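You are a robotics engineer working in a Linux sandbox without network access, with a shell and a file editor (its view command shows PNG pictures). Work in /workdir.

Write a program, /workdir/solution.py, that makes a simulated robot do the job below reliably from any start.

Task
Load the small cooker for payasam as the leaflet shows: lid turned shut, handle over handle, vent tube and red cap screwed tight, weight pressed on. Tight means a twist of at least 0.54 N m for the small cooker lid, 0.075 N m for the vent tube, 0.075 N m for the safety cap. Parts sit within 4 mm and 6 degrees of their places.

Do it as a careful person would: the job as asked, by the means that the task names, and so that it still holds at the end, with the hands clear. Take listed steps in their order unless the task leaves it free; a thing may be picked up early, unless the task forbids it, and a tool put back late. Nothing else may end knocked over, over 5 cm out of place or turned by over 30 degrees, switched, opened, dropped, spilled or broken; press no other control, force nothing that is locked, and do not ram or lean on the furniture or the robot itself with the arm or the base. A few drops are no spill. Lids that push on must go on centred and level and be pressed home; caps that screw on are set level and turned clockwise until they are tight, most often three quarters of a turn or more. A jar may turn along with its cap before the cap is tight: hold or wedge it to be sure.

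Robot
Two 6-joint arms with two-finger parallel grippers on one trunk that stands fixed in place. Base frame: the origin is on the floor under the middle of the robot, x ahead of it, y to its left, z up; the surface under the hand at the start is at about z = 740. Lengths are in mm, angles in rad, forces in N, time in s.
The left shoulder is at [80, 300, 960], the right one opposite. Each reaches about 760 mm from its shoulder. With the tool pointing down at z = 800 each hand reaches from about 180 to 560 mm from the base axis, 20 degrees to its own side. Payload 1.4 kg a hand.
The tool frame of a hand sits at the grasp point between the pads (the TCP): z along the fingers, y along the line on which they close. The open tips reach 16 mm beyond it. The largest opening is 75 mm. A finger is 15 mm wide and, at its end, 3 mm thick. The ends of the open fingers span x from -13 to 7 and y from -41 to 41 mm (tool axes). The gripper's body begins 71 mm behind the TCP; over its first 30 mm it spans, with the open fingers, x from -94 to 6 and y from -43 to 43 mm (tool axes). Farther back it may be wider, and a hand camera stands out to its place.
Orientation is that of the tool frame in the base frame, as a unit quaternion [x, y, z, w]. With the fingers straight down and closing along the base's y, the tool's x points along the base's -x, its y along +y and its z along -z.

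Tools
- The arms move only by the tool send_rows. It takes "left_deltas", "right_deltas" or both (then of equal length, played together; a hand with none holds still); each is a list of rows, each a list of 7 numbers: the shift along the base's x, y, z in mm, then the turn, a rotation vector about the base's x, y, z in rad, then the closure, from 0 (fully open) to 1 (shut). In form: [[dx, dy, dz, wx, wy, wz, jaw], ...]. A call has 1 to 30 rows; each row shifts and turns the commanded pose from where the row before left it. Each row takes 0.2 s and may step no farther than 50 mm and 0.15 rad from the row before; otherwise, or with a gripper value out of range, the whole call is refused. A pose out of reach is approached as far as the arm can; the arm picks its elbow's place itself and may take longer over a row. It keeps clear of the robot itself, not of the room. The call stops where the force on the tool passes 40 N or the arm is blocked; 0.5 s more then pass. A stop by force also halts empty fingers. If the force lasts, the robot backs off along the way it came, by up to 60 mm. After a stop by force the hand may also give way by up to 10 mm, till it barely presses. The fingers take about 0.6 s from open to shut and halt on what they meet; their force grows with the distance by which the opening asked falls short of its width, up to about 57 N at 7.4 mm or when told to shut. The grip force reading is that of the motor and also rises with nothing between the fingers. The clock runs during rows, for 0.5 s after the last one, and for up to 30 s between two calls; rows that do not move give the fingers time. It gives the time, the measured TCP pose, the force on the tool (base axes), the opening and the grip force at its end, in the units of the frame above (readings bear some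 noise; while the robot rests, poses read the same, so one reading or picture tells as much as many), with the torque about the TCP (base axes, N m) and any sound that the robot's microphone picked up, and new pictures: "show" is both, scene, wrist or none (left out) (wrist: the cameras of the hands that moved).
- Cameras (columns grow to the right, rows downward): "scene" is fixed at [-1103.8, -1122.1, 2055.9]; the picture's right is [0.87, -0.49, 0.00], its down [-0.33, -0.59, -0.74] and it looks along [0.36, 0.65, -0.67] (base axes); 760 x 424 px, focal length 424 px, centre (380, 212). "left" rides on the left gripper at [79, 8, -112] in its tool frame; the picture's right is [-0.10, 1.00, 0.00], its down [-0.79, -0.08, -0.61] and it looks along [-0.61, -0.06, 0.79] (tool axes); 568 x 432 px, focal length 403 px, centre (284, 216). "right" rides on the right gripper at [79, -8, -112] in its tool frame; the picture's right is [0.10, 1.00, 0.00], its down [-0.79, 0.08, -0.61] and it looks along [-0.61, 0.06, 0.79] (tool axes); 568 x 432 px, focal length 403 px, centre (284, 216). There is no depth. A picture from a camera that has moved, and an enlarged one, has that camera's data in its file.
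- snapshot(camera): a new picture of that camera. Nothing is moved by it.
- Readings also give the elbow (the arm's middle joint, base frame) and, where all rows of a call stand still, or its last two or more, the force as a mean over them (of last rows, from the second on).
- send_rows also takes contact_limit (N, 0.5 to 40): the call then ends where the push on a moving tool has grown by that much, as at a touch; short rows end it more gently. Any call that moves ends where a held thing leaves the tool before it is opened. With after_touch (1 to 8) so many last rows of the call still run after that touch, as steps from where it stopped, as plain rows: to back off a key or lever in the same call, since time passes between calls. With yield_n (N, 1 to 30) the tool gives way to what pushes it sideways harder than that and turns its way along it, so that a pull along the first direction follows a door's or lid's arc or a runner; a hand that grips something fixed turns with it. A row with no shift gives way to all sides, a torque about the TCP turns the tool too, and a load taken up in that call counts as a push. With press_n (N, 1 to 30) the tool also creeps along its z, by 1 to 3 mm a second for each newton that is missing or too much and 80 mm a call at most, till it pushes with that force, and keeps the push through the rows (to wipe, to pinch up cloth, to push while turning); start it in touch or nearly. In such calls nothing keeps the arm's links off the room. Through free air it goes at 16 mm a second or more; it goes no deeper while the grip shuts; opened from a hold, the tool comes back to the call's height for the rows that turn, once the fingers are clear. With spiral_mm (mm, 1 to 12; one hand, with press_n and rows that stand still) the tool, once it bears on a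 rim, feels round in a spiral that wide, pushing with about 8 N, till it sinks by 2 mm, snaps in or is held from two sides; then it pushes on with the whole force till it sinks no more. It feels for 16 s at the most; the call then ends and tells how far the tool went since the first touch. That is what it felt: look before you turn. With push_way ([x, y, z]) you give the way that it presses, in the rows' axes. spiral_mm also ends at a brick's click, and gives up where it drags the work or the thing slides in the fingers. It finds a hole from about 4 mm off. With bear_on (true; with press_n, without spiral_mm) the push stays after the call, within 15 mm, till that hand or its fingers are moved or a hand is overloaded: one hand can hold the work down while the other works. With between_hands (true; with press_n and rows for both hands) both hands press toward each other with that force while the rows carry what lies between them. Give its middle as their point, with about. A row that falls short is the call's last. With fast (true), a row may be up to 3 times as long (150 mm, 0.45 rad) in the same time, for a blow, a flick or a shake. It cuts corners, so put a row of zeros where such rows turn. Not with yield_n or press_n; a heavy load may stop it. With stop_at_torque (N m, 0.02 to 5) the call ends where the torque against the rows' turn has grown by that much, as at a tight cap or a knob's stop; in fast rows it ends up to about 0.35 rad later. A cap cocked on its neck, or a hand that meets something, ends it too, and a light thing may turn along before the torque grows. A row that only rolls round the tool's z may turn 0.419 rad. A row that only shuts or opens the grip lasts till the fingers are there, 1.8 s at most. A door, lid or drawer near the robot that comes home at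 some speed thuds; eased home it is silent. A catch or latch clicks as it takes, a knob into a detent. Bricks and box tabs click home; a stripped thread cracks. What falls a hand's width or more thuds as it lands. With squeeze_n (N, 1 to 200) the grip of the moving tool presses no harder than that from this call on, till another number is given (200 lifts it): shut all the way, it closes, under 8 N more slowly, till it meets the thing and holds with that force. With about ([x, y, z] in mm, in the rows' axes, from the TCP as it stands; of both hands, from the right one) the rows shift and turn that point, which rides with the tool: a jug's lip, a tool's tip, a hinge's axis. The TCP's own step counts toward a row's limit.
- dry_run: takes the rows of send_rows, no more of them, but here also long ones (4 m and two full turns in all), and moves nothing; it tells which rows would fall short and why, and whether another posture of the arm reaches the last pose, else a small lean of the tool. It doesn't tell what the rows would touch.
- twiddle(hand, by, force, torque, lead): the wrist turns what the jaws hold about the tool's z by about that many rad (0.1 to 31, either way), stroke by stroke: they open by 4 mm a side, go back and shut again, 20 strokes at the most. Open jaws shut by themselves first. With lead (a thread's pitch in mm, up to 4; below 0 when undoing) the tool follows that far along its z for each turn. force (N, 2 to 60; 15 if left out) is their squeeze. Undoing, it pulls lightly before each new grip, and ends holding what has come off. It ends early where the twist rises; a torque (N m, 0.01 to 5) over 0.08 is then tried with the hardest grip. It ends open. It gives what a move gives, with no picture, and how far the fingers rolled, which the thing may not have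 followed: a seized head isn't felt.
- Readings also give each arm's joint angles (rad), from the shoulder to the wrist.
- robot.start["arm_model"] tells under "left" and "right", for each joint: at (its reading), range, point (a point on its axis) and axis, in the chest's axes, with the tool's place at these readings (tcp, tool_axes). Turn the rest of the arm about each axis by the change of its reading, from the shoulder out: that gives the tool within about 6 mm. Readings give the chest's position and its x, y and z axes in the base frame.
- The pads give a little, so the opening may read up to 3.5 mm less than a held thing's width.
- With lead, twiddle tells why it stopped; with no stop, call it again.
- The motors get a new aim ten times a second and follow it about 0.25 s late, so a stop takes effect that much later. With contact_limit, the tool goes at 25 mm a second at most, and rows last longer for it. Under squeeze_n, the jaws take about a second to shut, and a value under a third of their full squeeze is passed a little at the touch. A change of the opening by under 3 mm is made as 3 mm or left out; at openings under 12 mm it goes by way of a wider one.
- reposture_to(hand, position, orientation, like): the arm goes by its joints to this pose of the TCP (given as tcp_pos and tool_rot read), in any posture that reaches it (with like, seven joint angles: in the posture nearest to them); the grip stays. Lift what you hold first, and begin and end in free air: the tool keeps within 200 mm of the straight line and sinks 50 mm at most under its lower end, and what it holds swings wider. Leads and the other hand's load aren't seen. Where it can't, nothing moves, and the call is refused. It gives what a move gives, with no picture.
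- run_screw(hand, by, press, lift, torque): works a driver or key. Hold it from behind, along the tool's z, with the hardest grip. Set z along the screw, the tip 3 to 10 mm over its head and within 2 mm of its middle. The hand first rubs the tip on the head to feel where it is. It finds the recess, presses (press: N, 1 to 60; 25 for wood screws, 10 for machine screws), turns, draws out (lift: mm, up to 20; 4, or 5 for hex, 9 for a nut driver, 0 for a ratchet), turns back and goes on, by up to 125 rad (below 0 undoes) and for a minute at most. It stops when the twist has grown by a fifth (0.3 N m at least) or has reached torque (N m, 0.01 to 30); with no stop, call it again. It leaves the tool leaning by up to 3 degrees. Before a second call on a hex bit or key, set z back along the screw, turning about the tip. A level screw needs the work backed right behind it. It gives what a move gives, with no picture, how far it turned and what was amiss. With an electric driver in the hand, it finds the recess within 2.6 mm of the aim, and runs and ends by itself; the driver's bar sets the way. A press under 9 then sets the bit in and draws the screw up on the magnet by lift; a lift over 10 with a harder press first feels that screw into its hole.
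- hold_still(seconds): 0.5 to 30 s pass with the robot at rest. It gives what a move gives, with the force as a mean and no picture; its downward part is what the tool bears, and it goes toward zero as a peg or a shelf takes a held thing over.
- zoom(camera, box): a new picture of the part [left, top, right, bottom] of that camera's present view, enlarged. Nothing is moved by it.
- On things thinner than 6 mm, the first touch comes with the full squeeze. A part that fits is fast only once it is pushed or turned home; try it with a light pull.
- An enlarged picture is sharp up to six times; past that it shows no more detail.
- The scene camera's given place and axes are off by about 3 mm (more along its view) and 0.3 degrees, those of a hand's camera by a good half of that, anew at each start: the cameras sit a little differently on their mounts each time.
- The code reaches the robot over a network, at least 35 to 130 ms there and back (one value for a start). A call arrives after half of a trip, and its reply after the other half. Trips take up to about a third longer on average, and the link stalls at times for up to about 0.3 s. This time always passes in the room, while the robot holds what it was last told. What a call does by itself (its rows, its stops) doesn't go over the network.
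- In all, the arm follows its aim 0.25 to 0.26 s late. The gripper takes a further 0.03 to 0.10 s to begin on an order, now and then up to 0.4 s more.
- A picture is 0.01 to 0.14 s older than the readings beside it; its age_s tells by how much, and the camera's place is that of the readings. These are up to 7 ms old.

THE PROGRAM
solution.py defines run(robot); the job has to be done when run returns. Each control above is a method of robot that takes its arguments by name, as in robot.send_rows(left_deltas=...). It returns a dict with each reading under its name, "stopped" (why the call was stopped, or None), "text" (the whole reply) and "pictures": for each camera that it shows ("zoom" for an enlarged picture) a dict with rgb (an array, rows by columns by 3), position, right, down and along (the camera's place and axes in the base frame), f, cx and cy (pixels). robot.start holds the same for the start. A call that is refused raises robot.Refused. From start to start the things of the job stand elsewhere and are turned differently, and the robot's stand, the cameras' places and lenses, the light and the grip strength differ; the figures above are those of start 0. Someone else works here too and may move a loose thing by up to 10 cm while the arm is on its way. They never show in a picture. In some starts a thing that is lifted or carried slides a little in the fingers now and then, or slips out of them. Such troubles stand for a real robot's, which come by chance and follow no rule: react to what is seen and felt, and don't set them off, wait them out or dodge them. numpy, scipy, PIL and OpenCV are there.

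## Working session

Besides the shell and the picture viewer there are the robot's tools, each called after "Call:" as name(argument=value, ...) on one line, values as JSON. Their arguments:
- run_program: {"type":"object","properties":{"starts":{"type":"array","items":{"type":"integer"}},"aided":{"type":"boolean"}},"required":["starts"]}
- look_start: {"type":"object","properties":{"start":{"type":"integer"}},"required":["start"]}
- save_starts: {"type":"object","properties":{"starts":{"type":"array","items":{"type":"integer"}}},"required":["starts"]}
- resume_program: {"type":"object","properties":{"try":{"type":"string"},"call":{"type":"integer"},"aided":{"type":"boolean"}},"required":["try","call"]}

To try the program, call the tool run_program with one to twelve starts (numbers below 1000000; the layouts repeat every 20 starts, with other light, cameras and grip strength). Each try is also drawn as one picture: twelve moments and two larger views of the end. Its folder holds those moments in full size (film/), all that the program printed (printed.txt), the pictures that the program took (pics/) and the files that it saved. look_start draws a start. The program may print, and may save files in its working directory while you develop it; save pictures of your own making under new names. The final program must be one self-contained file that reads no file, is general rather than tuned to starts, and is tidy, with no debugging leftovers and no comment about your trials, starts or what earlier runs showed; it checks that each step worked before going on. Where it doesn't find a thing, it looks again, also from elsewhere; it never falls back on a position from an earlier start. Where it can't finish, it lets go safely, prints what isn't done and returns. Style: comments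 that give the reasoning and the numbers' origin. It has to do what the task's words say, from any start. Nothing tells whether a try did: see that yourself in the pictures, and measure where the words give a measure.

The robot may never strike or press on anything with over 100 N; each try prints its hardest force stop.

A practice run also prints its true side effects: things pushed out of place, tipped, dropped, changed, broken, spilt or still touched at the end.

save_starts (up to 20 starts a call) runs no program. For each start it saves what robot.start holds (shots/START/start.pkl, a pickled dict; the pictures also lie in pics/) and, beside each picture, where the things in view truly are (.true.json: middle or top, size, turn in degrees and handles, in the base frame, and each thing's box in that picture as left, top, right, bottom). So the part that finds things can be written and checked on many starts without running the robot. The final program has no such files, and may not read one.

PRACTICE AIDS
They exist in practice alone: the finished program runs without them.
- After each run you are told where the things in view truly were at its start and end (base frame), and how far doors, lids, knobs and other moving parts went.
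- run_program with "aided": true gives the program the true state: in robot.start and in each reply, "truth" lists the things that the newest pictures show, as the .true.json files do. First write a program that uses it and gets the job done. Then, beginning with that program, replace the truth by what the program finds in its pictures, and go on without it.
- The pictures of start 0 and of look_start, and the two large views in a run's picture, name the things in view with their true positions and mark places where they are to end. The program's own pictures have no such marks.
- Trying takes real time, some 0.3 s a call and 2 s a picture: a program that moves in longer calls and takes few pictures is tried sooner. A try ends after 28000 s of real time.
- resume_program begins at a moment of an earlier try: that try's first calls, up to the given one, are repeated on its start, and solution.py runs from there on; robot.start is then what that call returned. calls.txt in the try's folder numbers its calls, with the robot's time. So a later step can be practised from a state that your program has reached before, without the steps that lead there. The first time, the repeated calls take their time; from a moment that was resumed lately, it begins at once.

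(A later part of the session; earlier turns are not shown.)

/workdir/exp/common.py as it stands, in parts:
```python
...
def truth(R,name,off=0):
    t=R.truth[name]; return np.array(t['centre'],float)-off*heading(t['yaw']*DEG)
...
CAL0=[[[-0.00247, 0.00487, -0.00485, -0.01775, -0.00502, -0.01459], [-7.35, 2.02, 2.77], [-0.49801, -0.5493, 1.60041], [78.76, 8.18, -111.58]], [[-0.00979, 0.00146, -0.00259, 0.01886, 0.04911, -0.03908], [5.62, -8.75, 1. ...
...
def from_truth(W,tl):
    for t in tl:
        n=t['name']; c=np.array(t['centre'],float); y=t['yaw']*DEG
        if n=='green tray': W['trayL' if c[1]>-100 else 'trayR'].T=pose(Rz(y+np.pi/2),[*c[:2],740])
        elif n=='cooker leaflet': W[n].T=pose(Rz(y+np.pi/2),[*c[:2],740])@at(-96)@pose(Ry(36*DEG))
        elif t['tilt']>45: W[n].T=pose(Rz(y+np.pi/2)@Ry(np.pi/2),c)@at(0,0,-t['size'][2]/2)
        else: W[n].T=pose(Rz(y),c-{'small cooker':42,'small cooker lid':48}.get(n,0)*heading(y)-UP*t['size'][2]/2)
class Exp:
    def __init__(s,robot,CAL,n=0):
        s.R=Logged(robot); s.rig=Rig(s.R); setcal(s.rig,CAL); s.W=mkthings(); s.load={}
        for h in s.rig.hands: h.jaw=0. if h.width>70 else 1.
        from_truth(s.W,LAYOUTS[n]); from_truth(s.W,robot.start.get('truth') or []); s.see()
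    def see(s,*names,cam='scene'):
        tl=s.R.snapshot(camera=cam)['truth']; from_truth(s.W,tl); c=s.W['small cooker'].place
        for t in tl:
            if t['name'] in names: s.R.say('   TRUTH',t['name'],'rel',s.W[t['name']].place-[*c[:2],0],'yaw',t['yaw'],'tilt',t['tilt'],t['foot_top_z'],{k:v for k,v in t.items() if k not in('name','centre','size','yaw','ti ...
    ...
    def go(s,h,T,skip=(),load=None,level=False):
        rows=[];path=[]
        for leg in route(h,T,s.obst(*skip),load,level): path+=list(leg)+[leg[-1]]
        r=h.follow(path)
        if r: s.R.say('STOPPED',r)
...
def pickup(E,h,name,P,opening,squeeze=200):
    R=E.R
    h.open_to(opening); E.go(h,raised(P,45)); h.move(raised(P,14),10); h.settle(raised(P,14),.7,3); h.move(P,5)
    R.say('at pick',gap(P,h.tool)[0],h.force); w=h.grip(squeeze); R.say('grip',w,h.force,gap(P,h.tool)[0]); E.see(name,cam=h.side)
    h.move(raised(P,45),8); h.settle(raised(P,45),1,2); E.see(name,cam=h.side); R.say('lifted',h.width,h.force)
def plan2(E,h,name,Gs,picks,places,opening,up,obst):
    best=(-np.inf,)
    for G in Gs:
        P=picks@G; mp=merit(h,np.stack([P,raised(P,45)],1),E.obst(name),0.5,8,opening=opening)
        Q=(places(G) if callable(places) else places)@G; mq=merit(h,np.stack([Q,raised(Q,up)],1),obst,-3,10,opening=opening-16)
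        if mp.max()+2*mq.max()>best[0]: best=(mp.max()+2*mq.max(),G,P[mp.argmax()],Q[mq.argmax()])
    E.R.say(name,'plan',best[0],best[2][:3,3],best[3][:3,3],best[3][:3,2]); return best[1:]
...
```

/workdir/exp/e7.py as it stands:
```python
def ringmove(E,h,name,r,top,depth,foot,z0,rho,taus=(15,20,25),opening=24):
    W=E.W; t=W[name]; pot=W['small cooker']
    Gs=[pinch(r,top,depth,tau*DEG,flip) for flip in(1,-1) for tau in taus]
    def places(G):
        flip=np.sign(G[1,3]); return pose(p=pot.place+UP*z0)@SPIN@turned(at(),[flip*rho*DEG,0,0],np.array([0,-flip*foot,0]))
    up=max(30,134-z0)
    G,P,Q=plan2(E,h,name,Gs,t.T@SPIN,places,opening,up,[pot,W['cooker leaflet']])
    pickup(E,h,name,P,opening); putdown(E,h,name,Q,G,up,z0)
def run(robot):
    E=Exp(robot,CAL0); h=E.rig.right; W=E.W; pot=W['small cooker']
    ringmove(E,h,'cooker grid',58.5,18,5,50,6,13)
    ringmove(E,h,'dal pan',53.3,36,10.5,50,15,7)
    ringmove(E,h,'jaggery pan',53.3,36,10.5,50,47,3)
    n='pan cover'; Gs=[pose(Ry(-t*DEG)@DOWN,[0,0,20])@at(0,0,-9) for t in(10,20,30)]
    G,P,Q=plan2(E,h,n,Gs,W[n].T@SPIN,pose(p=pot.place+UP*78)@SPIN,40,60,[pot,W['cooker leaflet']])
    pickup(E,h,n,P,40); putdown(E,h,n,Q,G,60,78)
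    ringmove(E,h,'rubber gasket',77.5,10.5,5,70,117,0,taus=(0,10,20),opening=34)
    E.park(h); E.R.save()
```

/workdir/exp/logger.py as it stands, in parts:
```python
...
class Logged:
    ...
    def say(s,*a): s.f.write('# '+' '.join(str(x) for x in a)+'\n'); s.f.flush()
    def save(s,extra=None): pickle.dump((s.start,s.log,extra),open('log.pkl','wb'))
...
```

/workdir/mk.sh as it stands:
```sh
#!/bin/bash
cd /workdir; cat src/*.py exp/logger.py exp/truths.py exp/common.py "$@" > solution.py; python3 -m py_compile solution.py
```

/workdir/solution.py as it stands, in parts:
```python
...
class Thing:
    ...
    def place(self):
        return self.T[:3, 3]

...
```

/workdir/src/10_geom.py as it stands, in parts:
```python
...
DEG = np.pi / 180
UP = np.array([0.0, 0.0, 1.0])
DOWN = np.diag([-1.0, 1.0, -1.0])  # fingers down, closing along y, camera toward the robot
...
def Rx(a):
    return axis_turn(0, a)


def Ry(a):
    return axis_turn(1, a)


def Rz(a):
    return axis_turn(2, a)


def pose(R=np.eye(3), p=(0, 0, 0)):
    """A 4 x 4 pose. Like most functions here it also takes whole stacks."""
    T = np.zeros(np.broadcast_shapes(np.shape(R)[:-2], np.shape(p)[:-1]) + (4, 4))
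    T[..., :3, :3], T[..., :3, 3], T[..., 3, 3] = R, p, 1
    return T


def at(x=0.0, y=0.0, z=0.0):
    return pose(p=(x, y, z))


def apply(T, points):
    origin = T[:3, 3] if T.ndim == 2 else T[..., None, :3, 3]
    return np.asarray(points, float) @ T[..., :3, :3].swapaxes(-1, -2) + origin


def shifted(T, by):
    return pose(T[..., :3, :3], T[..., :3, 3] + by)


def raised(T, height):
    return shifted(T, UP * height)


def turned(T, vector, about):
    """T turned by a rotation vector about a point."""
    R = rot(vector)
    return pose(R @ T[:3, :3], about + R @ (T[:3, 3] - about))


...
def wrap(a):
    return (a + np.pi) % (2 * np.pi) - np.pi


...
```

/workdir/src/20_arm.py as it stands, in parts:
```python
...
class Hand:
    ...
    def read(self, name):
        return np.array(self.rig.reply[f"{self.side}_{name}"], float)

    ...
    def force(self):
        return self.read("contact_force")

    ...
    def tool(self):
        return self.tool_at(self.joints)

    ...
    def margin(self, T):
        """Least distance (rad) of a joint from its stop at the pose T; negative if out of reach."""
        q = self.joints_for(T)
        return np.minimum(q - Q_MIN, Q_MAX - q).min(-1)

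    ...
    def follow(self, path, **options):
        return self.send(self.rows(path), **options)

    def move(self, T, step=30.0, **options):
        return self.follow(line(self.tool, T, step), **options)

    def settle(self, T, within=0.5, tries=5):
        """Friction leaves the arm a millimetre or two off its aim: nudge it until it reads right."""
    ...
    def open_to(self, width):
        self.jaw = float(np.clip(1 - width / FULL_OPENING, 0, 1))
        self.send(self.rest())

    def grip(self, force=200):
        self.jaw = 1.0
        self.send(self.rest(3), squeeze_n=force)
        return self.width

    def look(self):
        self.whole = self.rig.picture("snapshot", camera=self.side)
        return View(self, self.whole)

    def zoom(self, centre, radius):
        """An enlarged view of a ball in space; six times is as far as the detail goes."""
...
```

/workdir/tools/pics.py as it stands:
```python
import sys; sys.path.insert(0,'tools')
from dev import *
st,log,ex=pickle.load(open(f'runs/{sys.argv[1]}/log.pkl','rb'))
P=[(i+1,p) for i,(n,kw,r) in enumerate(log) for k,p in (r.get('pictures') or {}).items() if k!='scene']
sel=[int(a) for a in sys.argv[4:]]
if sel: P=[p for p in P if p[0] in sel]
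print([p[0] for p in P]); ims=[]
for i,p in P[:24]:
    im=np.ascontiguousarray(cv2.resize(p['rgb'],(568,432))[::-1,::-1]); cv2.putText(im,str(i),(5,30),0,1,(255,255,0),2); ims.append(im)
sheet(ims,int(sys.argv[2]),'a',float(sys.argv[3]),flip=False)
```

```bash
cd /workdir && python3 - <<'E'
s=open('exp/common.py').read()
s=s.replace("        elif n=='cooker leaflet'","        elif n not in W: pass\n        elif n=='cooker leaflet'")
open('exp/common.py','w').write(s)
s=open('exp/e7.py').read()
s=s[:s.index('def run(')]+'''def run(robot):
    E=Exp(robot,CAL0); h=E.rig.right; W=E.W; pot=W['small cooker']; R=E.R
    for n in('dal pan','jaggery pan','cooker grid'): W[n].T=None
    h.open_to(34); h.move(raised(h.tool,70)); E.see('rubber gasket',cam='right')
    ringmove(E,h,'rubber gasket',77.5,10.5,3.5,70,117,0,taus=(0,10,20),opening=34)
    n='small cooker lid'; R.say('LID at call',len(R.log))
    Gs=[pose(Rz(f)@Ry(-t*DEG)@DOWN,[112,0,8])@at(0,0,-11) for t in(0,10,20,30) for f in(0,np.pi)]
    G,P,Q=plan2(E,h,n,Gs,W[n].T[None],pose(Rz(pot.yaw+30*DEG),pot.place+UP*116)[None],44,40,[pot,W['cooker leaflet']])
    pickup(E,h,n,P,44); h.look()
    E.go(h,raised(Q,40),(n,),apply(inv(G),W[n].corners),True); h.look(); E.see(n,'small cooker'); R.save()
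'''
open('exp/e8.py','w').write(s)
E
./mk.sh exp/e8.py
```

```text
(no output)
```

Call:
resume_program(try="014_start0", call=164, aided=true)

```text
start 0: the program ran to its end; ended at 265 s after 51 calls; force stops 0; side effects: sc lid is still touched; picture: runs/015_start0/film.png
truly, at the start (base frame, mm): small cooker middle [395.0, -180.0, 801.0], turned 180.0 degrees; cooker grid middle [454.0, 11.0, 753.0], turned 84.0 degrees; dal pan middle [310.0, -365.0, 762.0], turned 90.0 degrees; jaggery pan middle [460.0, -365.0, 762.0], turned 90.0 degrees; pan cover middle [295.0, 29.0, 757.0], turned 84.0 degrees; rubber gasket middle [439.0, -609.0, 749.0], turned -110.0 degrees; small cooker lid middle [397.0, 215.0, 769.0], turned -96.0 degrees; vent tube middle [561.0, -339.0, 750.0], turned 65.0 degrees; safety cap middle [418.0, -455.0, 751.0], turned -110.0 degrees; whistle weight middle [222.0, -461.0, 752.0], turned 89.0 degrees; green tray middle [390.0, 159.0, 746.0], turned -96.0 degrees; green tray middle [385.0, -505.0, 746.0], turned -90.0 degrees; cooker leaflet middle [702.0, -187.0, 873.0], turned -93.0 degrees
truly, at the end (base frame, mm): small cooker middle [394.0, -181.0, 801.0], turned 179.0 degrees; cooker grid middle [440.0, -185.0, 753.0], turned 129.0 degrees; pan cover middle [435.0, -182.0, 830.0], turned 0.0 degrees; rubber gasket middle [436.0, -182.0, 861.0], turned -40.0 degrees; small cooker lid middle [389.0, -196.0, 925.0], turned -152.0 degrees; vent tube middle [561.0, -339.0, 750.0], turned 65.0 degrees; whistle weight middle [222.0, -461.0, 752.0], turned 89.0 degrees; green tray middle [385.0, -505.0, 746.0], turned -90.0 degrees; green tray middle [390.0, 159.0, 746.0], turned -96.0 degrees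; cooker leaflet middle [702.0, -187.0, 873.0], turned -93.0 degrees
```

```bash
cd /workdir && d=$(ls -d runs/* | tail -1); echo $d; grep '^#' $d/log.txt | cut -c1-170; tail -1 $d/calls.txt; python3 tools/pics.py ${d#runs/} 4 .6
```

```text
runs/015_start0
#    TRUTH rubber gasket rel [ -35.99 -426.27  743.5 ] yaw -110.0 tilt 0 [744.0, 755.0] {}
# rubber gasket plan 2.1415384615384614 [ 459.37 -558.18  766.9 ] [ 409.49 -108.91  880.4 ] [ 0.  0. -1.]
# at pick [-0.47  0.53  1.84] [-0.5  0.1  0.8]
# grip 12.6 [0.4 0.3 3.1] [-0.78  0.44  1.52]
#    TRUTH rubber gasket rel [ -34.99 -424.27  743.5 ] yaw -110.0 tilt 0 [744.0, 755.0] {}
#    TRUTH rubber gasket rel [ -33.99 -424.27  786.5 ] yaw -110.0 tilt 1 [786.0, 799.0] {}
# lifted 12.6 [-1.1  1.7 -1.7]
#    TRUTH rubber gasket rel [  3.01   4.73 866.5 ] yaw -40.0 tilt 1 [865.0, 879.0] {}
# correct [-3.01 -4.73 -0.  ]
#    TRUTH rubber gasket rel [  1.01   0.73 866.5 ] yaw -40.0 tilt 1 [865.0, 880.0] {}
# down None [-0.17 -0.12  3.05] [-0.2  0.5 -0.4]
#    TRUTH rubber gasket rel [  0.01  -0.27 858.5 ] yaw -40.0 tilt 1 [856.0, 871.0] {}
# open 19.7 [0.6 0.3 0.2]
#    TRUTH small cooker rel [  0.   0. 740.] yaw 179.0 tilt 0 [740.0, 862.0] {}
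#    TRUTH rubber gasket rel [  0.01  -0.27 855.5 ] yaw -40.0 tilt 0 [856.0, 867.0] {}
# LID at call 34
# small cooker lid plan 2.4572447304902196 [389.92 147.61 762.34] [ 334.75 -237.86  874.34] [ 0.3   0.17 -0.94]
# at pick [-1.41 -0.37  5.68] [ 2.2  0.4 10.7]
# grip 30.2 [-4.5 -4.   8.5] [-3.41 -0.86  5.27]
#    TRUTH small cooker lid rel [-34.14 445.38 744.  ] yaw -97.0 tilt 0 [744.0, 794.0] {}
#    TRUTH small cooker lid rel [-31.14 443.38 780.  ] yaw -97.0 tilt 1 [777.0, 832.0] {}
# lifted 30.2 [ 0.8  1.8 -4.2]
#    TRUTH small cooker rel [  0.   0. 740.] yaw 179.0 tilt 0 [740.0, 862.0] {}
#    TRUTH small cooker lid rel [ -4.61   8.27 900.  ] yaw -152.0 tilt 2 [895.0, 955.0] {}
215 265.2 s snapshot
[4, 13, 17, 20, 23, 28, 30, 33, 34, 43, 47, 48, 50]
```

View /workdir/pics/a.png

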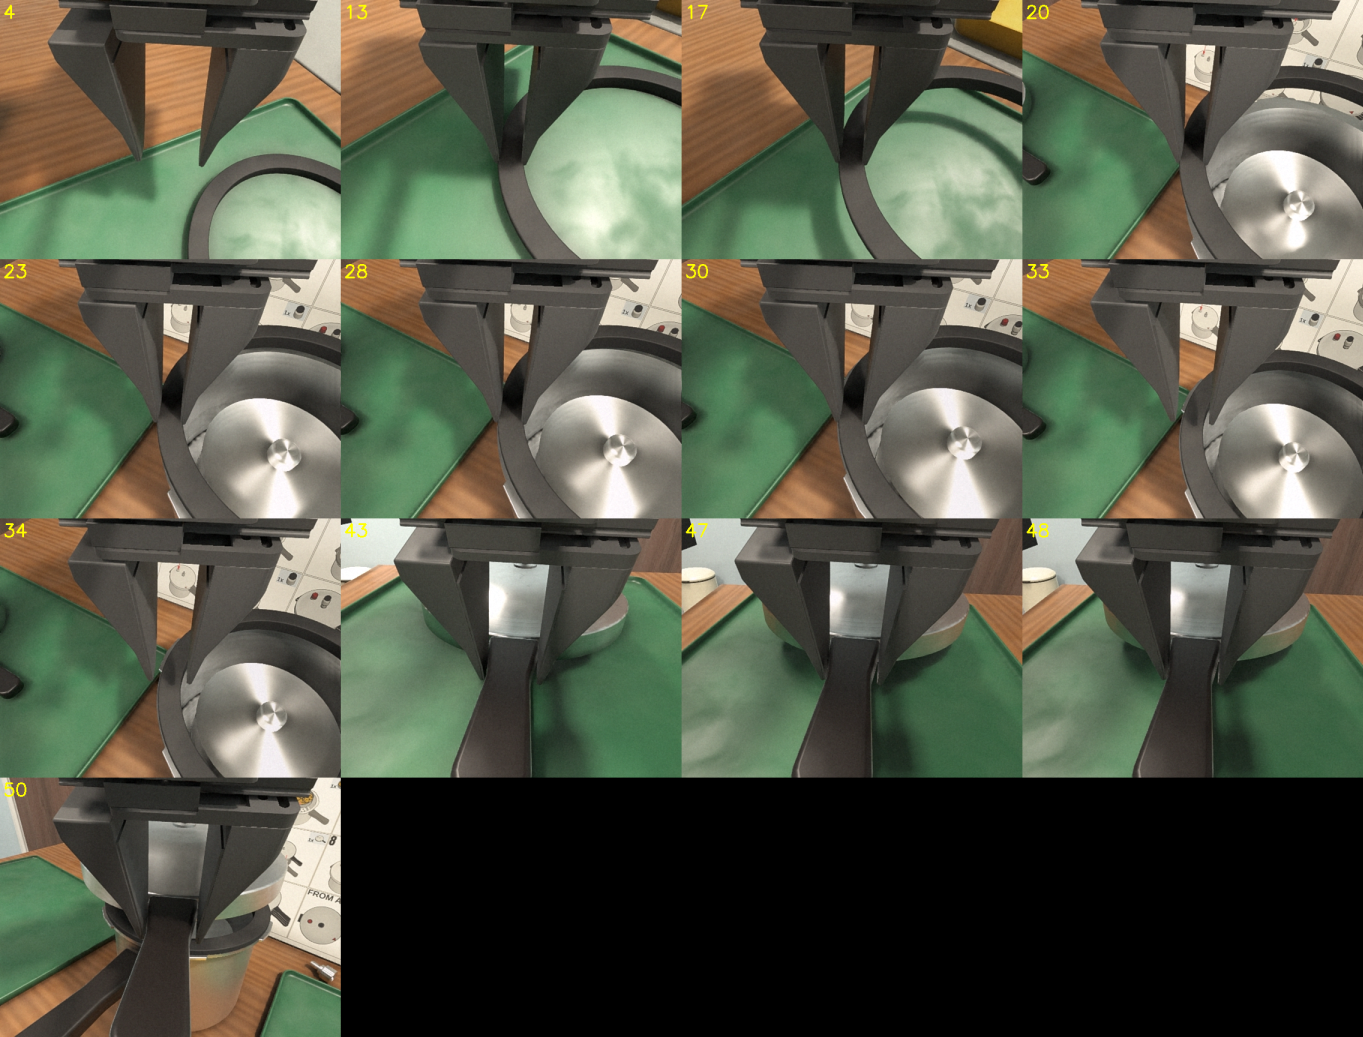

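```bash
cd /workdir && cat > exp/e9.py <<'E'
def run(robot):
    E=Exp(robot,CAL0); h=E.rig.right; W=E.W; pot=W['small cooker']; R=E.R; n='small cooker lid'; lid=W[n]; h.jaw=1.
    def st(tag):
        E.see(); t=R.truth[n]; R.say(tag,'lid',lid.place-pot.place,'yaw',t['yaw'],'tilt',t['tilt'],t['foot_top_z'],'pot',pot.place[:2],R.truth['small cooker']['yaw'],'F',h.force,'M',h.read('ft_torque'),'tool',h.tool[:3,3])
    for dz in (-15,-8,0):
        E.see(); T=turned(h.tool,UP*wrap(pot.yaw+30*DEG-lid.yaw),lid.place); T=shifted(T,(pot.place-lid.place)*[1,1,0]+UP*dz); h.settle(T,.5,4); st('align')
    for k in range(16):
        T=raised(T,-2.5); s=h.follow([T]); st(f'down {s}')
        if h.force[2]>4: break
    R.say('CALL',len(R.log))
    T=h.tool; c=lid.place.copy()
    for k in range(1,12):
        h.move(turned(T,-UP*4*DEG*k,c)); st(f'turn {4*k}')
    R.save()
E
./mk.sh exp/e9.py
```

```text
(no output)
```

Call:
resume_program(try="015_start0", call=215, aided=true)

```text
start 0: the program ran to its end; ended at 290 s after 57 calls; force stops 0; side effects: sc lid is still touched; picture: runs/016_start0/film.png
truly, at the start (base frame, mm): small cooker middle [395.0, -180.0, 801.0], turned 180.0 degrees; cooker grid middle [454.0, 11.0, 753.0], turned 84.0 degrees; dal pan middle [310.0, -365.0, 762.0], turned 90.0 degrees; jaggery pan middle [460.0, -365.0, 762.0], turned 90.0 degrees; pan cover middle [295.0, 29.0, 757.0], turned 84.0 degrees; rubber gasket middle [439.0, -609.0, 749.0], turned -110.0 degrees; small cooker lid middle [397.0, 215.0, 769.0], turned -96.0 degrees; vent tube middle [561.0, -339.0, 750.0], turned 65.0 degrees; safety cap middle [418.0, -455.0, 751.0], turned -110.0 degrees; whistle weight middle [222.0, -461.0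, 752.0], turned 89.0 degrees; green tray middle [390.0, 159.0, 746.0], turned -96.0 degrees; green tray middle [385.0, -505.0, 746.0], turned -90.0 degrees; cooker leaflet middle [702.0, -187.0, 873.0], turned -93.0 degrees
truly, at the end (base frame, mm): small cooker middle [394.0, -176.0, 801.0], turned 174.0 degrees; small cooker lid middle [389.0, -169.0, 878.0], turned 165.0 degrees; whistle weight middle [222.0, -461.0, 752.0], turned 89.0 degrees; green tray middle [390.0, 159.0, 746.0], turned -96.0 degrees; cooker leaflet middle [702.0, -187.0, 873.0], turned -93.0 degrees; green tray middle [385.0, -505.0, 746.0], turned -90.0 degrees
```

```bash
cd /workdir && d=$(ls -d runs/* | tail -1); echo $d; grep '^#' $d/log.txt | sed 's/  */ /g'| cut -c1-200; tail -1 $d/calls.txt; grep -v '^#' $d/log.txt | grep -i 'click\|sound\|hear' | cut -c1-300
```

```text
runs/016_start0
# align lid [ -0.01 0. 145. ] yaw -151.0 tilt 2 [880.0, 940.0] pot [ 435.99 -181.73] 179.0 F [ 0.8 1.2 -3.2] M [-0.12 0.22 0.02] tool [ 337.39 -241.5 903.31]
# align lid [ -0.01 0. 136. ] yaw -151.0 tilt 2 [871.0, 931.0] pot [ 435.99 -181.73] 179.0 F [-1.3 0. -3.3] M [-0.16 0.24 -0.02] tool [ 337.01 -241.89 894.18]
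# align lid [ -0.01 0. 136. ] yaw -151.0 tilt 2 [871.0, 931.0] pot [ 435.99 -181.73] 179.0 F [-1.3 0. -3.3] M [-0.16 0.24 -0.02] tool [ 337.01 -241.89 894.18]
# down None lid [ 0.99 0. 135. ] yaw -151.0 tilt 2 [870.0, 930.0] pot [ 435.99 -181.73] 179.0 F [-1.9 0.6 -3.3] M [-0.15 0.23 0. ] tool [ 338.03 -241.88 892.85]
# down None lid [ -0.01 -1. 132. ] yaw -151.0 tilt 2 [867.0, 926.0] pot [ 435.99 -181.73] 179.0 F [ 0.2 -0.5 -2.2] M [-0.13 0.31 -0.01] tool [ 336.91 -241.59 889.61]
# down None lid [ -0.01 -1. 129. ] yaw -151.0 tilt 2 [865.0, 924.0] pot [ 435.99 -181.73] 179.0 F [ 0.2 0. -1.6] M [-0.12 0.26 0.02] tool [ 337.63 -241.89 887.11]
# down None lid [ -1.01 -2. 125. ] yaw -151.0 tilt 2 [859.0, 921.0] pot [ 435.99 -181.73] 179.0 F [ 1.3 0.7 -2.6] M [-0.18 0.28 -0.02] tool [ 336.21 -241.99 882.94]
# down None lid [ -0.01 -2. 124. ] yaw -151.0 tilt 2 [858.0, 920.0] pot [ 435.99 -181.73] 179.0 F [-0.6 -0.8 -2.4] M [-0.12 0.24 0.01] tool [ 336.61 -241.7 881.63]
# down None lid [ -0.01 -2. 121. ] yaw -151.0 tilt 1 [857.0, 915.0] pot [ 435.99 -181.73] 179.0 F [-2.8 -0.5 -3.2] M [-0.12 0.27 0.05] tool [ 336.53 -242.08 879.19]
# down None lid [ 0.99 -1. 120. ] yaw -151.0 tilt 2 [855.0, 914.0] pot [ 435.99 -181.73] 179.0 F [-0.3 0.7 -2.1] M [-0.11 0.26 -0.03] tool [ 337.53 -241.69 877.58]
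# down None lid [ 0.99 -1. 116. ] yaw -151.0 tilt 2 [852.0, 911.0] pot [ 435.99 -181.73] 179.0 F [-0.2 -0.5 -2.2] M [-0.09 0.21 -0.02] tool [ 337.24 -241.88 873.97]
# down None lid [ -0.01 -2. 114. ] yaw -151.0 tilt 2 [849.0, 908.0] pot [ 435.99 -181.73] 179.0 F [-0.1 -0.3 -2.3] M [-0.18 0.22 0.01] tool [ 336.75 -242.36 871.49]
# down None lid [ -0.01 -1. 113. ] yaw -151.0 tilt 2 [847.0, 909.0] pot [ 435.99 -181.73] 179.0 F [-3.1 -2. 5. ] M [0.31 0.13 0.09] tool [ 337.02 -241.2 869.83]
# CALL 35
# turn 4 lid [ 1.15 -2.23 114. ] yaw -154.0 tilt 3 [846.0, 912.0] pot [ 435.99 -180.73] 179.0 F [-1.5 -4.8 7.1] M [0.42 0.11 0.23] tool [ 335.17 -235.91 869.92]
# turn 8 lid [ 1.04 -1.41 113. ] yaw -159.0 tilt 3 [846.0, 911.0] pot [ 435.77 -180.39] 174.0 F [-0.5 -2.3 2.9] M [0.14 0.16 0.15] tool [ 331.04 -225.95 869.71]
# turn 12 lid [ 1.13 -1.58 113. ] yaw -163.0 tilt 3 [846.0, 911.0] pot [ 435.77 -180.39] 174.0 F [ 0.7 -0.5 -1.2] M [-0.09 0.23 0.04] tool [ 327.62 -217.49 869.82]
# turn 16 lid [ -0. -1.81 113. ] yaw -167.0 tilt 3 [846.0, 911.0] pot [ 435.77 -180.39] 174.0 F [-0.5 -0.2 -2.7] M [-0.03 0.22 0. ] tool [ 325.51 -211.22 869.85]
# turn 20 lid [ -0.36 -2.1 113. ] yaw -171.0 tilt 3 [846.0, 911.0] pot [ 435.77 -180.39] 174.0 F [-1.6 -1.3 -1.9] M [0.06 0.16 0.02] tool [ 322.62 -203.2 870.15]
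# turn 24 lid [ 0.05 -1.43 113. ] yaw -175.0 tilt 3 [847.0, 910.0] pot [ 435.77 -180.39] 174.0 F [-1.5 -1.5 -0.1] M [0. 0.09 0.11] tool [ 322.46 -195.52 869.78]
# turn 28 lid [ 0.22 -1.77 113. ] yaw -179.0 tilt 3 [846.0, 910.0] pot [ 435.77 -180.39] 174.0 F [-2.3 -1.2 0.1] M [-0.01 0.09 0.14] tool [ 322.5 -187.12 869.89]
# turn 32 lid [ -0.8 -1.28 113. ] yaw 178.0 tilt 3 [846.0, 911.0] pot [ 435.77 -180.39] 174.0 F [-0.5 -1.3 -1.8] M [0.01 0.17 0.17] tool [ 321.44 -179.59 870.03]
# turn 36 lid [ -1.13 -1.46 113. ] yaw 173.0 tilt 2 [847.0, 909.0] pot [ 435.77 -180.39] 174.0 F [-2.3 -0.7 -1. ] M [0.05 0.13 0.18] tool [ 321.41 -170.67 870.37]
# turn 40 lid [ -0.5 -0.94 113. ] yaw 170.0 tilt 3 [846.0, 910.0] pot [ 435.77 -180.39] 174.0 F [-2.7 -1. 2.6] M [0.03 0.09 0.2 ] tool [ 323.18 -163.93 870.01]
# turn 44 lid [ -0.41 -1.03 113. ] yaw 165.0 tilt 2 [847.0, 909.0] pot [ 435.77 -180.39] 174.0 F [-2.7 -0.1 1.4] M [0.07 0.04 0.21] tool [ 324.68 -155.78 870.39]
272 290.1 s snapshot
```

```bash
cd /workdir && python3 - <<'E'
s=open('exp/e9.py').read()
s=s[:s.index('    for dz in')]+'''    T=h.tool; h.open_to(44); st('open'); h.move(raised(T,50)); st('clear'); 
    L=E.rig.left; E.go(L,pose(Rz(-60*DEG)@Ry(-35*DEG)@DOWN,[300,60,900])); L.look(); L.zoom(pot.place+UP*115,110); R.say('CALL',len(R.log))
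    h.move(raised(T,1)); h.grip(); st('grip')
    T=h.tool; c=lid.place.copy()
    for k in range(1,11):
        h.move(turned(T,-UP*4*DEG*k,c)); st(f'turn {4*k}')
    L.look(); L.zoom(pot.place+UP*115,110)
    R.save()
'''
open('exp/e10.py','w').write(s)
E
./mk.sh exp/e10.py
```

```text
(no output)
```

Call:
resume_program(try="016_start0", call=250, aided=true)

```text
start 0: the program ran to its end; ended at 298 s after 33 calls; force stops 0; side effects: sc lid is still touched; picture: runs/017_start0/film.png
truly, at the start (base frame, mm): small cooker middle [395.0, -180.0, 801.0], turned 180.0 degrees; cooker grid middle [454.0, 11.0, 753.0], turned 84.0 degrees; dal pan middle [310.0, -365.0, 762.0], turned 90.0 degrees; jaggery pan middle [460.0, -365.0, 762.0], turned 90.0 degrees; pan cover middle [295.0, 29.0, 757.0], turned 84.0 degrees; rubber gasket middle [439.0, -609.0, 749.0], turned -110.0 degrees; small cooker lid middle [397.0, 215.0, 769.0], turned -96.0 degrees; vent tube middle [561.0, -339.0, 750.0], turned 65.0 degrees; safety cap middle [418.0, -455.0, 751.0], turned -110.0 degrees; whistle weight middle [222.0, -461.0, 752.0], turned 89.0 degrees; green tray middle [390.0, 159.0, 746.0], turned -96.0 degrees; green tray middle [385.0, -505.0, 746.0], turned -90.0 degrees; cooker leaflet middle [702.0, -187.0, 873.0], turned -93.0 degrees
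truly, at the end (base frame, mm): small cooker middle [392.0, -174.0, 801.0], turned 170.0 degrees; small cooker lid middle [387.0, -173.0, 877.0], turned 169.0 degrees; whistle weight middle [222.0, -461.0, 752.0], turned 89.0 degrees; green tray middle [390.0, 159.0, 746.0], turned -96.0 degrees; green tray middle [385.0, -505.0, 746.0], turned -90.0 degrees; cooker leaflet middle [702.0, -187.0, 873.0], turned -93.0 degrees
```

```bash
cd /workdir && cat > last.sh <<'E'
#!/bin/bash
cd /workdir; d=$(ls -d runs/* | tail -1); echo $d; grep '^#' $d/log.txt | sed 's/  */ /g'| cut -c1-${1:-200}; tail -1 $d/calls.txt; grep -v '^#' $d/log.txt | grep -i 'click\|sound\|hear\|crack\|thud' | sed 's/{.*}//' | cut -c1-300
E
chmod +x last.sh; ./last.sh; python3 tools/pics.py 017_start0 2 1
```

```text
runs/017_start0
# open lid [ 0.58 0.73 112. ] yaw -150.0 tilt 0 [852.0, 902.0] pot [ 435.99 -180.73] 179.0 F [-0.2 -0.5 -0.6] M [ 0. -0.01 -0.01] tool [ 343.81 -239.77 871.14]
# clear lid [ 0.58 0.73 112. ] yaw -150.0 tilt 0 [852.0, 902.0] pot [ 435.99 -180.73] 179.0 F [ 0.2 0.6 -1.3] M [ 0.03 -0.03 0.05] tool [ 339.05 -240.44 919.42]
# CALL 8
# grip lid [ 0.99 0. 112. ] yaw -151.0 tilt 0 [852.0, 902.0] pot [ 435.99 -180.73] 179.0 F [-0.4 -0.2 0.9] M [ 0.05 -0.03 -0.02] tool [ 336.3 -240.41 872.04]
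# turn 4 lid [ 1.15 -0.23 112. ] yaw -154.0 tilt 0 [852.0, 902.0] pot [ 435.99 -180.73] 179.0 F [ 2. -0.1 2.7] M [-0.08 0.09 0.09] tool [ 332.96 -234. 871.98]
# turn 8 lid [ 0.82 -0.07 112. ] yaw -159.0 tilt 0 [852.0, 902.0] pot [ 435.99 -180.73] 179.0 F [ 2. -0.3 2. ] M [0.13 0.23 0.02] tool [ 328.92 -224.86 872.04]
# turn 12 lid [ 0.66 0.57 112. ] yaw -162.0 tilt 0 [852.0, 902.0] pot [ 435.99 -180.73] 179.0 F [ 1.7 -1.7 0.4] M [0.07 0.24 0.15] tool [ 326.2 -218.58 872.05]
# turn 16 lid [ 0.78 -0.47 112. ] yaw -167.0 tilt 0 [852.0, 902.0] pot [ 435.99 -180.73] 179.0 F [-3. -2.2 3.5] M [ 0.25 -0.19 0.17] tool [ 324.09 -209.75 871.86]
# turn 20 lid [ 0.3 -0.2 112. ] yaw -170.0 tilt 0 [852.0, 902.0] pot [ 434.97 -180.47] 178.0 F [-0.4 -2. 0.3] M [ 0.18 -0.01 0.23] tool [ 321.49 -202.21 872.42]
# turn 24 lid [ 0.76 0.48 112. ] yaw -174.0 tilt 0 [852.0, 902.0] pot [ 434.97 -180.47] 178.0 F [-2.7 -2.1 4.2] M [ 0.29 -0.23 0.28] tool [ 320.53 -194.66 872. ]
# turn 28 lid [ 1.22 -0.77 112. ] yaw -179.0 tilt 0 [852.0, 902.0] pot [ 433.77 -181.39] 174.0 F [ 0.1 -1.2 5.4] M [0.21 0.16 0.34] tool [ 319.07 -186.83 872.25]
# turn 32 lid [ 1.25 -0.39 112. ] yaw 177.0 tilt 0 [852.0, 902.0] pot [ 433.69 -182.12] 173.0 F [-1.1 -2. 4. ] M [0.32 0.16 0.25] tool [ 318.63 -178.41 872. ]
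# turn 36 lid [ 1.38 0.28 112. ] yaw 174.0 tilt 0 [852.0, 902.0] pot [ 433.36 -181.29] 170.0 F [-3. -4. 3.3] M [ 0.3 -0.27 0.22] tool [ 319.08 -170.68 872.21]
# turn 40 lid [ 0.76 -0.87 112. ] yaw 169.0 tilt 0 [852.0, 902.0] pot [ 433.36 -181.29] 170.0 F [-5. -4.5 9.1] M [ 0.45 -0.03 0.22] tool [ 320.26 -162.07 872.08]
283 297.9 s zoom
[7, 8, 32, 33]
```

View /workdir/pics/a.png

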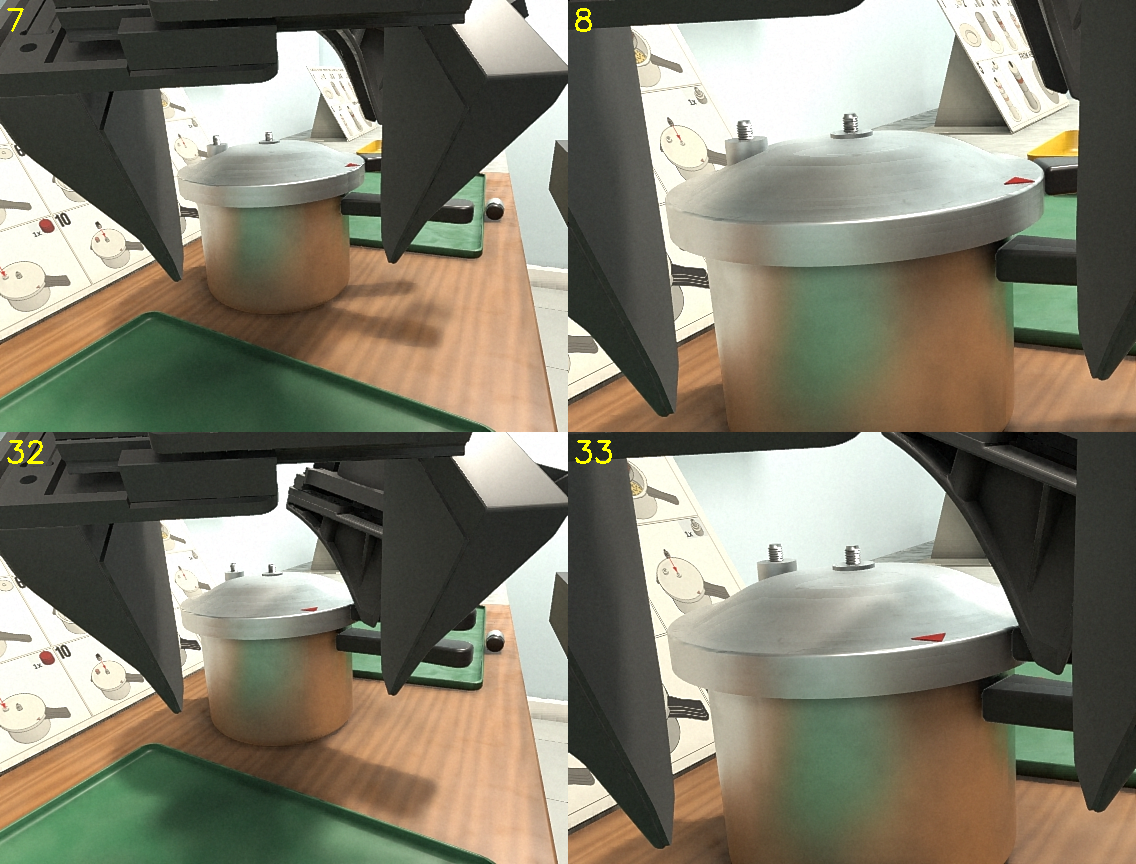

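```bash
cd /workdir && python3 - <<'E'
s=open('exp/e9.py').read()
s=s[:s.index('    for dz in')]+'''    h.jaw=1-44/75; h.move(raised(h.tool,-48)); h.grip(); T=h.tool; c=lid.place.copy()
    h.move(turned(T,-UP*20*DEG,c),5); st('turned'); h.open_to(75); h.move(raised(h.tool,50)); st('clear'); R.say('CALL',len(R.log))
    mid=pot.yaw+wrap(lid.yaw-pot.yaw)/2
    T=pose(Rz(mid),pot.place)@pose(Rx(-15*DEG)@Rz(np.pi)@Ry(-10*DEG)@DOWN,[125,0,107])@at(0,0,5)
    R.say('z',T[:3,2],h.margin(T))
    h.move(T@at(0,0,-60)); h.settle(T@at(0,0,-60),1,2); h.move(T,8); h.settle(T,1,2); st('around'); E.rig.left.look()
    for w in range(66,20,-3):
        h.open_to(w); E.see(); t=R.truth; R.say('ask',w,'width',h.width,'g',h.read('gripper_force'),'rel',(t[n]['yaw']-t['small cooker']['yaw']+180)%360-180,t[n]['tilt'],t[n]['foot_top_z'],h.force)
        if h.read('gripper_force')>18: break
    E.rig.left.look(); h.open_to(60); st('open'); h.move(T@at(0,0,-60)); st('clear')
    R.save()
'''
open('exp/e11.py','w').write(s)
E
./mk.sh exp/e11.py
```

```text
(no output)
```

Call:
resume_program(try="017_start0", call=258, aided=true)

```text
start 0: the program ran to its end; ended at 318 s after 46 calls; force stops 0; side effects: none; picture: runs/018_start0/film.png
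truly, at the start (base frame, mm): small cooker middle [395.0, -180.0, 801.0], turned 180.0 degrees; cooker grid middle [454.0, 11.0, 753.0], turned 84.0 degrees; dal pan middle [310.0, -365.0, 762.0], turned 90.0 degrees; jaggery pan middle [460.0, -365.0, 762.0], turned 90.0 degrees; pan cover middle [295.0, 29.0, 757.0], turned 84.0 degrees; rubber gasket middle [439.0, -609.0, 749.0], turned -110.0 degrees; small cooker lid middle [397.0, 215.0, 769.0], turned -96.0 degrees; vent tube middle [561.0, -339.0, 750.0], turned 65.0 degrees; safety cap middle [418.0, -455.0, 751.0], turned -110.0 degrees; whistle weight middle [222.0, -461.0, 752.0], turned 89.0 degrees; green tray middle [390.0, 159.0, 746.0], turned -96.0 degrees; green tray middle [385.0, -505.0, 746.0], turned -90.0 degrees; cooker leaflet middle [702.0, -187.0, 873.0], turned -93.0 degrees
truly, at the end (base frame, mm): small cooker middle [394.0, -181.0, 801.0], turned 180.0 degrees; small cooker lid middle [389.0, -185.0, 877.0], turned -175.0 degrees; whistle weight middle [222.0, -461.0, 752.0], turned 89.0 degrees; green tray middle [390.0, 159.0, 746.0], turned -96.0 degrees; green tray middle [385.0, -505.0, 746.0], turned -90.0 degrees; cooker leaflet middle [702.0, -187.0, 873.0], turned -93.0 degrees
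```

```bash
cd /workdir && ./last.sh; python3 tools/pics.py 018_start0 2 1
```

```text
runs/018_start0
# turned lid [ 1.33 0.53 112. ] yaw -170.0 tilt 0 [852.0, 902.0] pot [ 433.94 -182.2 ] 177.0 F [-0.5 -4.4 2. ] M [0.34 0.2 0.07] tool [ 323.51 -203.59 872.46]
# clear lid [ 1.33 0.53 112. ] yaw -170.0 tilt 0 [852.0, 902.0] pot [ 433.94 -182.2 ] 177.0 F [ 1.1 0.7 -1.6] M [ 0.02 -0.02 -0.01] tool [ 325.48 -203.12 920.87]
# CALL 8
# z [ 0.16 0.27 -0.95] 0.7408201652776389
# around lid [ 1.33 0.53 112. ] yaw -170.0 tilt 0 [852.0, 902.0] pot [ 433.94 -182.2 ] 177.0 F [1. 0. 0.3] M [0.01 0.04 0.02] tool [ 309.85 -188.43 841.59]
# ask 66 width 65.9 g 0.1 rel 13.0 0 [852.0, 902.0] [ 1.1 0. -0.5]
# ask 63 width 63.0 g 0.1 rel 13.0 0 [852.0, 902.0] [1.8 0.6 0.1]
# ask 60 width 59.8 g 0.1 rel 13.0 0 [852.0, 902.0] [ 1.1 0.6 -1. ]
# ask 57 width 56.9 g 0.4 rel 13.0 0 [852.0, 902.0] [-0.6 -0.5 0.7]
# ask 54 width 54.0 g 0.3 rel 13.0 0 [852.0, 902.0] [-1.3 -0.9 0.9]
# ask 51 width 51.4 g 3.0 rel 13.0 0 [852.0, 902.0] [-0.5 -0.1 -1. ]
# ask 48 width 47.7 g 0.2 rel 11.0 0 [852.0, 902.0] [0.9 0. 0.4]
# ask 45 width 44.9 g 1.8 rel 10.0 0 [852.0, 902.0] [0.2 0.1 3.7]
# ask 42 width 42.2 g 1.9 rel 8.0 0 [852.0, 902.0] [ 0.6 -0.4 2.8]
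# ask 39 width 39.5 g 1.7 rel 7.0 0 [852.0, 902.0] [1.6 1. 0.5]
# ask 36 width 36.8 g 1.7 rel 6.0 0 [852.0, 902.0] [-0.5 -0.9 1.3]
# ask 33 width 33.2 g 2.4 rel 4.0 0 [852.0, 902.0] [-2. -0.5 2.1]
# ask 30 width 33.0 g 21.0 rel 4.0 0 [852.0, 902.0] [-0.2 -0.2 2.9]
# open lid [ 0.82 0.18 112. ] yaw -175.0 tilt 0 [852.0, 902.0] pot [ 436. -181.] 180.0 F [-0.1 -0.5 0.7] M [ 0.03 0.04 -0.04] tool [ 309.74 -187.35 842.3 ]
# clear lid [ 0.82 0.18 112. ] yaw -175.0 tilt 0 [852.0, 902.0] pot [ 436. -181.] 180.0 F [-0.4 0.1 -0.7] M [ 0. -0.05 -0.04] tool [ 301.75 -205.81 898.31]
304 318.2 s snapshot
[15, 42]
```

View /workdir/pics/a.png

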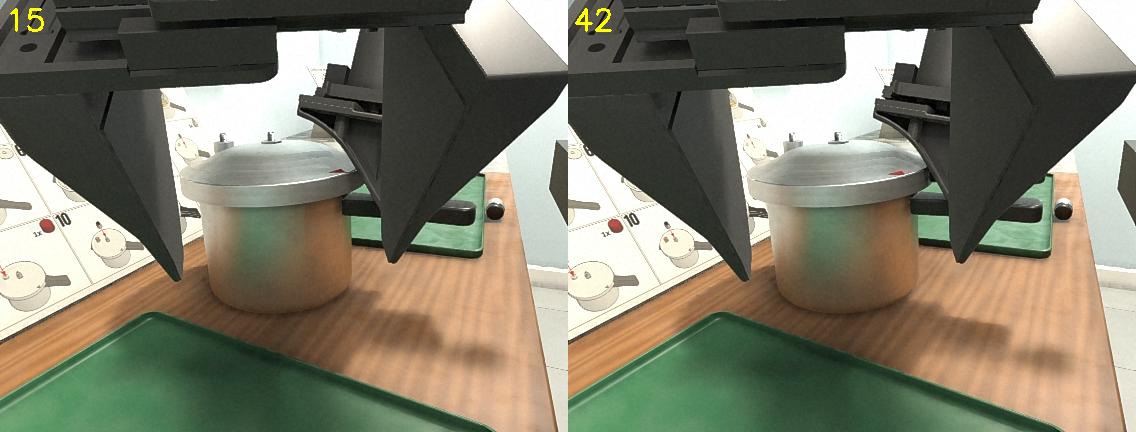

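```bash
cd /workdir && python3 - <<'E'
s=open('exp/e11.py').read()
a=s.index("    h.jaw=1-44/75"); b=s.index("    mid=")
s=s[:a]+"    h.jaw=0.\n"+s[b:]
s=s.replace("Rx(-15*DEG)","Rx(28*DEG)").replace("range(66,20,-3)","range(72,20,-3)").replace("@at(0,0,5)","@at(0,0,8)").replace("[125,0,107]","[118,0,107]")
open('exp/e11.py','w').write(s)
E
./mk.sh exp/e11.py
```

```text
(no output)
```

Call:
resume_program(try="018_start0", call=266, aided=true)

```text
start 0: the program ran to its end; ended at 324 s after 49 calls; force stops 2, the hardest at 45 N; side effects: sc pot is still touched; sc lid is still touched; picture: runs/019_start0/film.png
truly, at the start (base frame, mm): small cooker middle [395.0, -180.0, 801.0], turned 180.0 degrees; cooker grid middle [454.0, 11.0, 753.0], turned 84.0 degrees; dal pan middle [310.0, -365.0, 762.0], turned 90.0 degrees; jaggery pan middle [460.0, -365.0, 762.0], turned 90.0 degrees; pan cover middle [295.0, 29.0, 757.0], turned 84.0 degrees; rubber gasket middle [439.0, -609.0, 749.0], turned -110.0 degrees; small cooker lid middle [397.0, 215.0, 769.0], turned -96.0 degrees; vent tube middle [561.0, -339.0, 750.0], turned 65.0 degrees; safety cap middle [418.0, -455.0, 751.0], turned -110.0 degrees; whistle weight middle [222.0, -461.0, 752.0], turned 89.0 degrees; green tray middle [390.0, 159.0, 746.0], turned -96.0 degrees; green tray middle [385.0, -505.0, 746.0], turned -90.0 degrees; cooker leaflet middle [702.0, -187.0, 873.0], turned -93.0 degrees
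truly, at the end (base frame, mm): small cooker middle [383.0, -197.0, 804.0], turned 125.0 degrees; small cooker lid middle [369.0, -194.0, 880.0], turned 141.0 degrees; safety cap middle [418.0, -455.0, 751.0], turned -110.0 degrees; whistle weight middle [222.0, -461.0, 752.0], turned 89.0 degrees; green tray middle [390.0, 159.0, 746.0], turned -96.0 degrees; cooker leaflet middle [702.0, -187.0, 873.0], turned -93.0 degrees; green tray middle [385.0, -505.0, 746.0], turned -90.0 degrees
```

```bash
cd /workdir && ./last.sh
```

```text
runs/019_start0
# z [ 0.2 -0.45 -0.87] 0.675833721947087
# around lid [ 0.02 0.24 112. ] yaw -152.0 tilt 1 [851.0, 904.0] pot [ 425.36 -176.71] -170.0 F [-7.7 9.7 32.3] M [ 0.38 -0.56 0.72] tool [ 301.93 -211.16 859.13]
# ask 72 width 74.5 g 15.1 rel 17.0 1 [850.0, 904.0] [-7.5 10.9 32.2]
# ask 69 width 70.3 g 10.1 rel 16.0 2 [848.0, 906.0] [-6.3 8.4 30.4]
# ask 66 width 68.9 g 13.8 rel 15.0 2 [847.0, 908.0] [-7.8 9.3 30.9]
# ask 63 width 64.3 g 8.8 rel 14.0 3 [846.0, 910.0] [-6.7 7.7 31.2]
# ask 60 width 62.4 g 12.5 rel 14.0 3 [844.0, 912.0] [-6.7 8.7 31. ]
# ask 57 width 59.6 g 12.7 rel 13.0 4 [842.0, 914.0] [-8.1 9.2 32.3]
# ask 54 width 56.3 g 15.8 rel 12.0 5 [840.0, 917.0] [-9.2 9.4 31.4]
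# ask 51 width 53.5 g 12.9 rel 11.0 6 [838.0, 920.0] [-9.6 9.7 32.4]
# ask 48 width 49.4 g 10.9 rel 10.0 7 [836.0, 922.0] [-8.9 8.6 30.8]
# ask 45 width 47.7 g 12.9 rel 9.0 7 [834.0, 924.0] [-8.9 7.5 30.7]
# ask 42 width 42.6 g 5.9 rel 13.0 7 [834.0, 924.0] [-6. 5.5 27.9]
# ask 39 width 39.9 g 7.4 rel 13.0 8 [834.0, 924.0] [-6.2 4.6 24.9]
# ask 36 width 37.4 g 7.5 rel 14.0 8 [833.0, 925.0] [-6.7 5. 24.7]
# ask 33 width 34.6 g 7.2 rel 15.0 8 [832.0, 926.0] [-6.6 1.5 24.5]
# ask 30 width 30.7 g 4.9 rel 15.0 9 [830.0, 928.0] [-5. 1.5 22.8]
# ask 27 width 27.5 g 5.2 rel 15.0 10 [828.0, 930.0] [-5.6 1.4 20.4]
# ask 24 width 24.6 g 5.6 rel 15.0 10 [827.0, 931.0] [-7.2 -1.4 19.7]
# ask 21 width 22.9 g 13.6 rel 15.0 10 [827.0, 931.0] [-5. -0.4 19.7]
# open lid [ -8.66 3.09 111. ] yaw -157.0 tilt 7 [834.0, 926.0] pot [ 429.84 -188.34] -175.0 F [-5.3 -0.6 31.1] M [ 1.48 -0.68 0.16] tool [ 299.78 -226.71 866.35]
# clear lid [ -0.79 6.2 112. ] yaw 141.0 tilt 6 [838.0, 922.0] pot [ 407.09 -231.4 ] 125.0 F [-2.7 -2.6 4.1] M [-0.15 -0.06 -0.09] tool [ 313.94 -147.11 866.95]
315 323.6 s snapshot
```

```bash
cd /workdir && python3 - <<'E'
s=open('exp/e9.py').read()
s=s[:s.index('    for dz in')]+'''    h.jaw=0.
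    for lean,w0 in ((0,66),(12,48),(24,48),(34,48)):
        E.see(); mid=pot.yaw+wrap(lid.yaw-pot.yaw)/2
        T=pose(Rz(mid),pot.place)@pose(Rx(lean*DEG)@Rz(np.pi)@Ry(-10*DEG)@DOWN,[125,0,107])@at(0,0,6)
        h.open_to(w0+9)
        if lean==0: h.move(T@at(0,0,-60)); h.settle(T@at(0,0,-60),1,2)
        h.move(T,8); h.settle(T,1,2); st(f'lean {lean}')
        for w in range(w0,20,-3):
            h.open_to(w); E.see(); t=R.truth; R.say('ask',w,'width',h.width,'g',h.read('gripper_force'),'rel',(t[n]['yaw']-t['small cooker']['yaw']+180)%360-180,t[n]['tilt'],t[n]['foot_top_z'],h.force)
            if h.read('gripper_force')>14: break
        R.say('CALL',len(R.log))
    h.open_to(70); st('open'); h.move(T@at(0,0,-60)); st('clear')
    R.save()
'''
open('exp/e11.py','w').write(s)
E
./mk.sh exp/e11.py
```

```text
(no output)
```

Call:
resume_program(try="018_start0", call=266, aided=true)

```text
start 0: the program ran to its end; ended at 343 s after 80 calls; force stops 0; side effects: sc lid is still touched; picture: runs/020_start0/film.png
truly, at the start (base frame, mm): small cooker middle [395.0, -180.0, 801.0], turned 180.0 degrees; cooker grid middle [454.0, 11.0, 753.0], turned 84.0 degrees; dal pan middle [310.0, -365.0, 762.0], turned 90.0 degrees; jaggery pan middle [460.0, -365.0, 762.0], turned 90.0 degrees; pan cover middle [295.0, 29.0, 757.0], turned 84.0 degrees; rubber gasket middle [439.0, -609.0, 749.0], turned -110.0 degrees; small cooker lid middle [397.0, 215.0, 769.0], turned -96.0 degrees; vent tube middle [561.0, -339.0, 750.0], turned 65.0 degrees; safety cap middle [418.0, -455.0, 751.0], turned -110.0 degrees; whistle weight middle [222.0, -461.0, 752.0], turned 89.0 degrees; green tray middle [390.0, 159.0, 746.0], turned -96.0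 degrees; green tray middle [385.0, -505.0, 746.0], turned -90.0 degrees; cooker leaflet middle [702.0, -187.0, 873.0], turned -93.0 degrees
truly, at the end (base frame, mm): small cooker middle [396.0, -175.0, 801.0], turned 171.0 degrees; small cooker lid middle [391.0, -173.0, 877.0], turned 170.0 degrees; safety cap middle [418.0, -455.0, 751.0], turned -110.0 degrees; whistle weight middle [222.0, -461.0, 752.0], turned 89.0 degrees; green tray middle [390.0, 159.0, 746.0], turned -96.0 degrees; cooker leaflet middle [702.0, -187.0, 873.0], turned -93.0 degrees; green tray middle [385.0, -505.0, 746.0], turned -90.0 degrees
```

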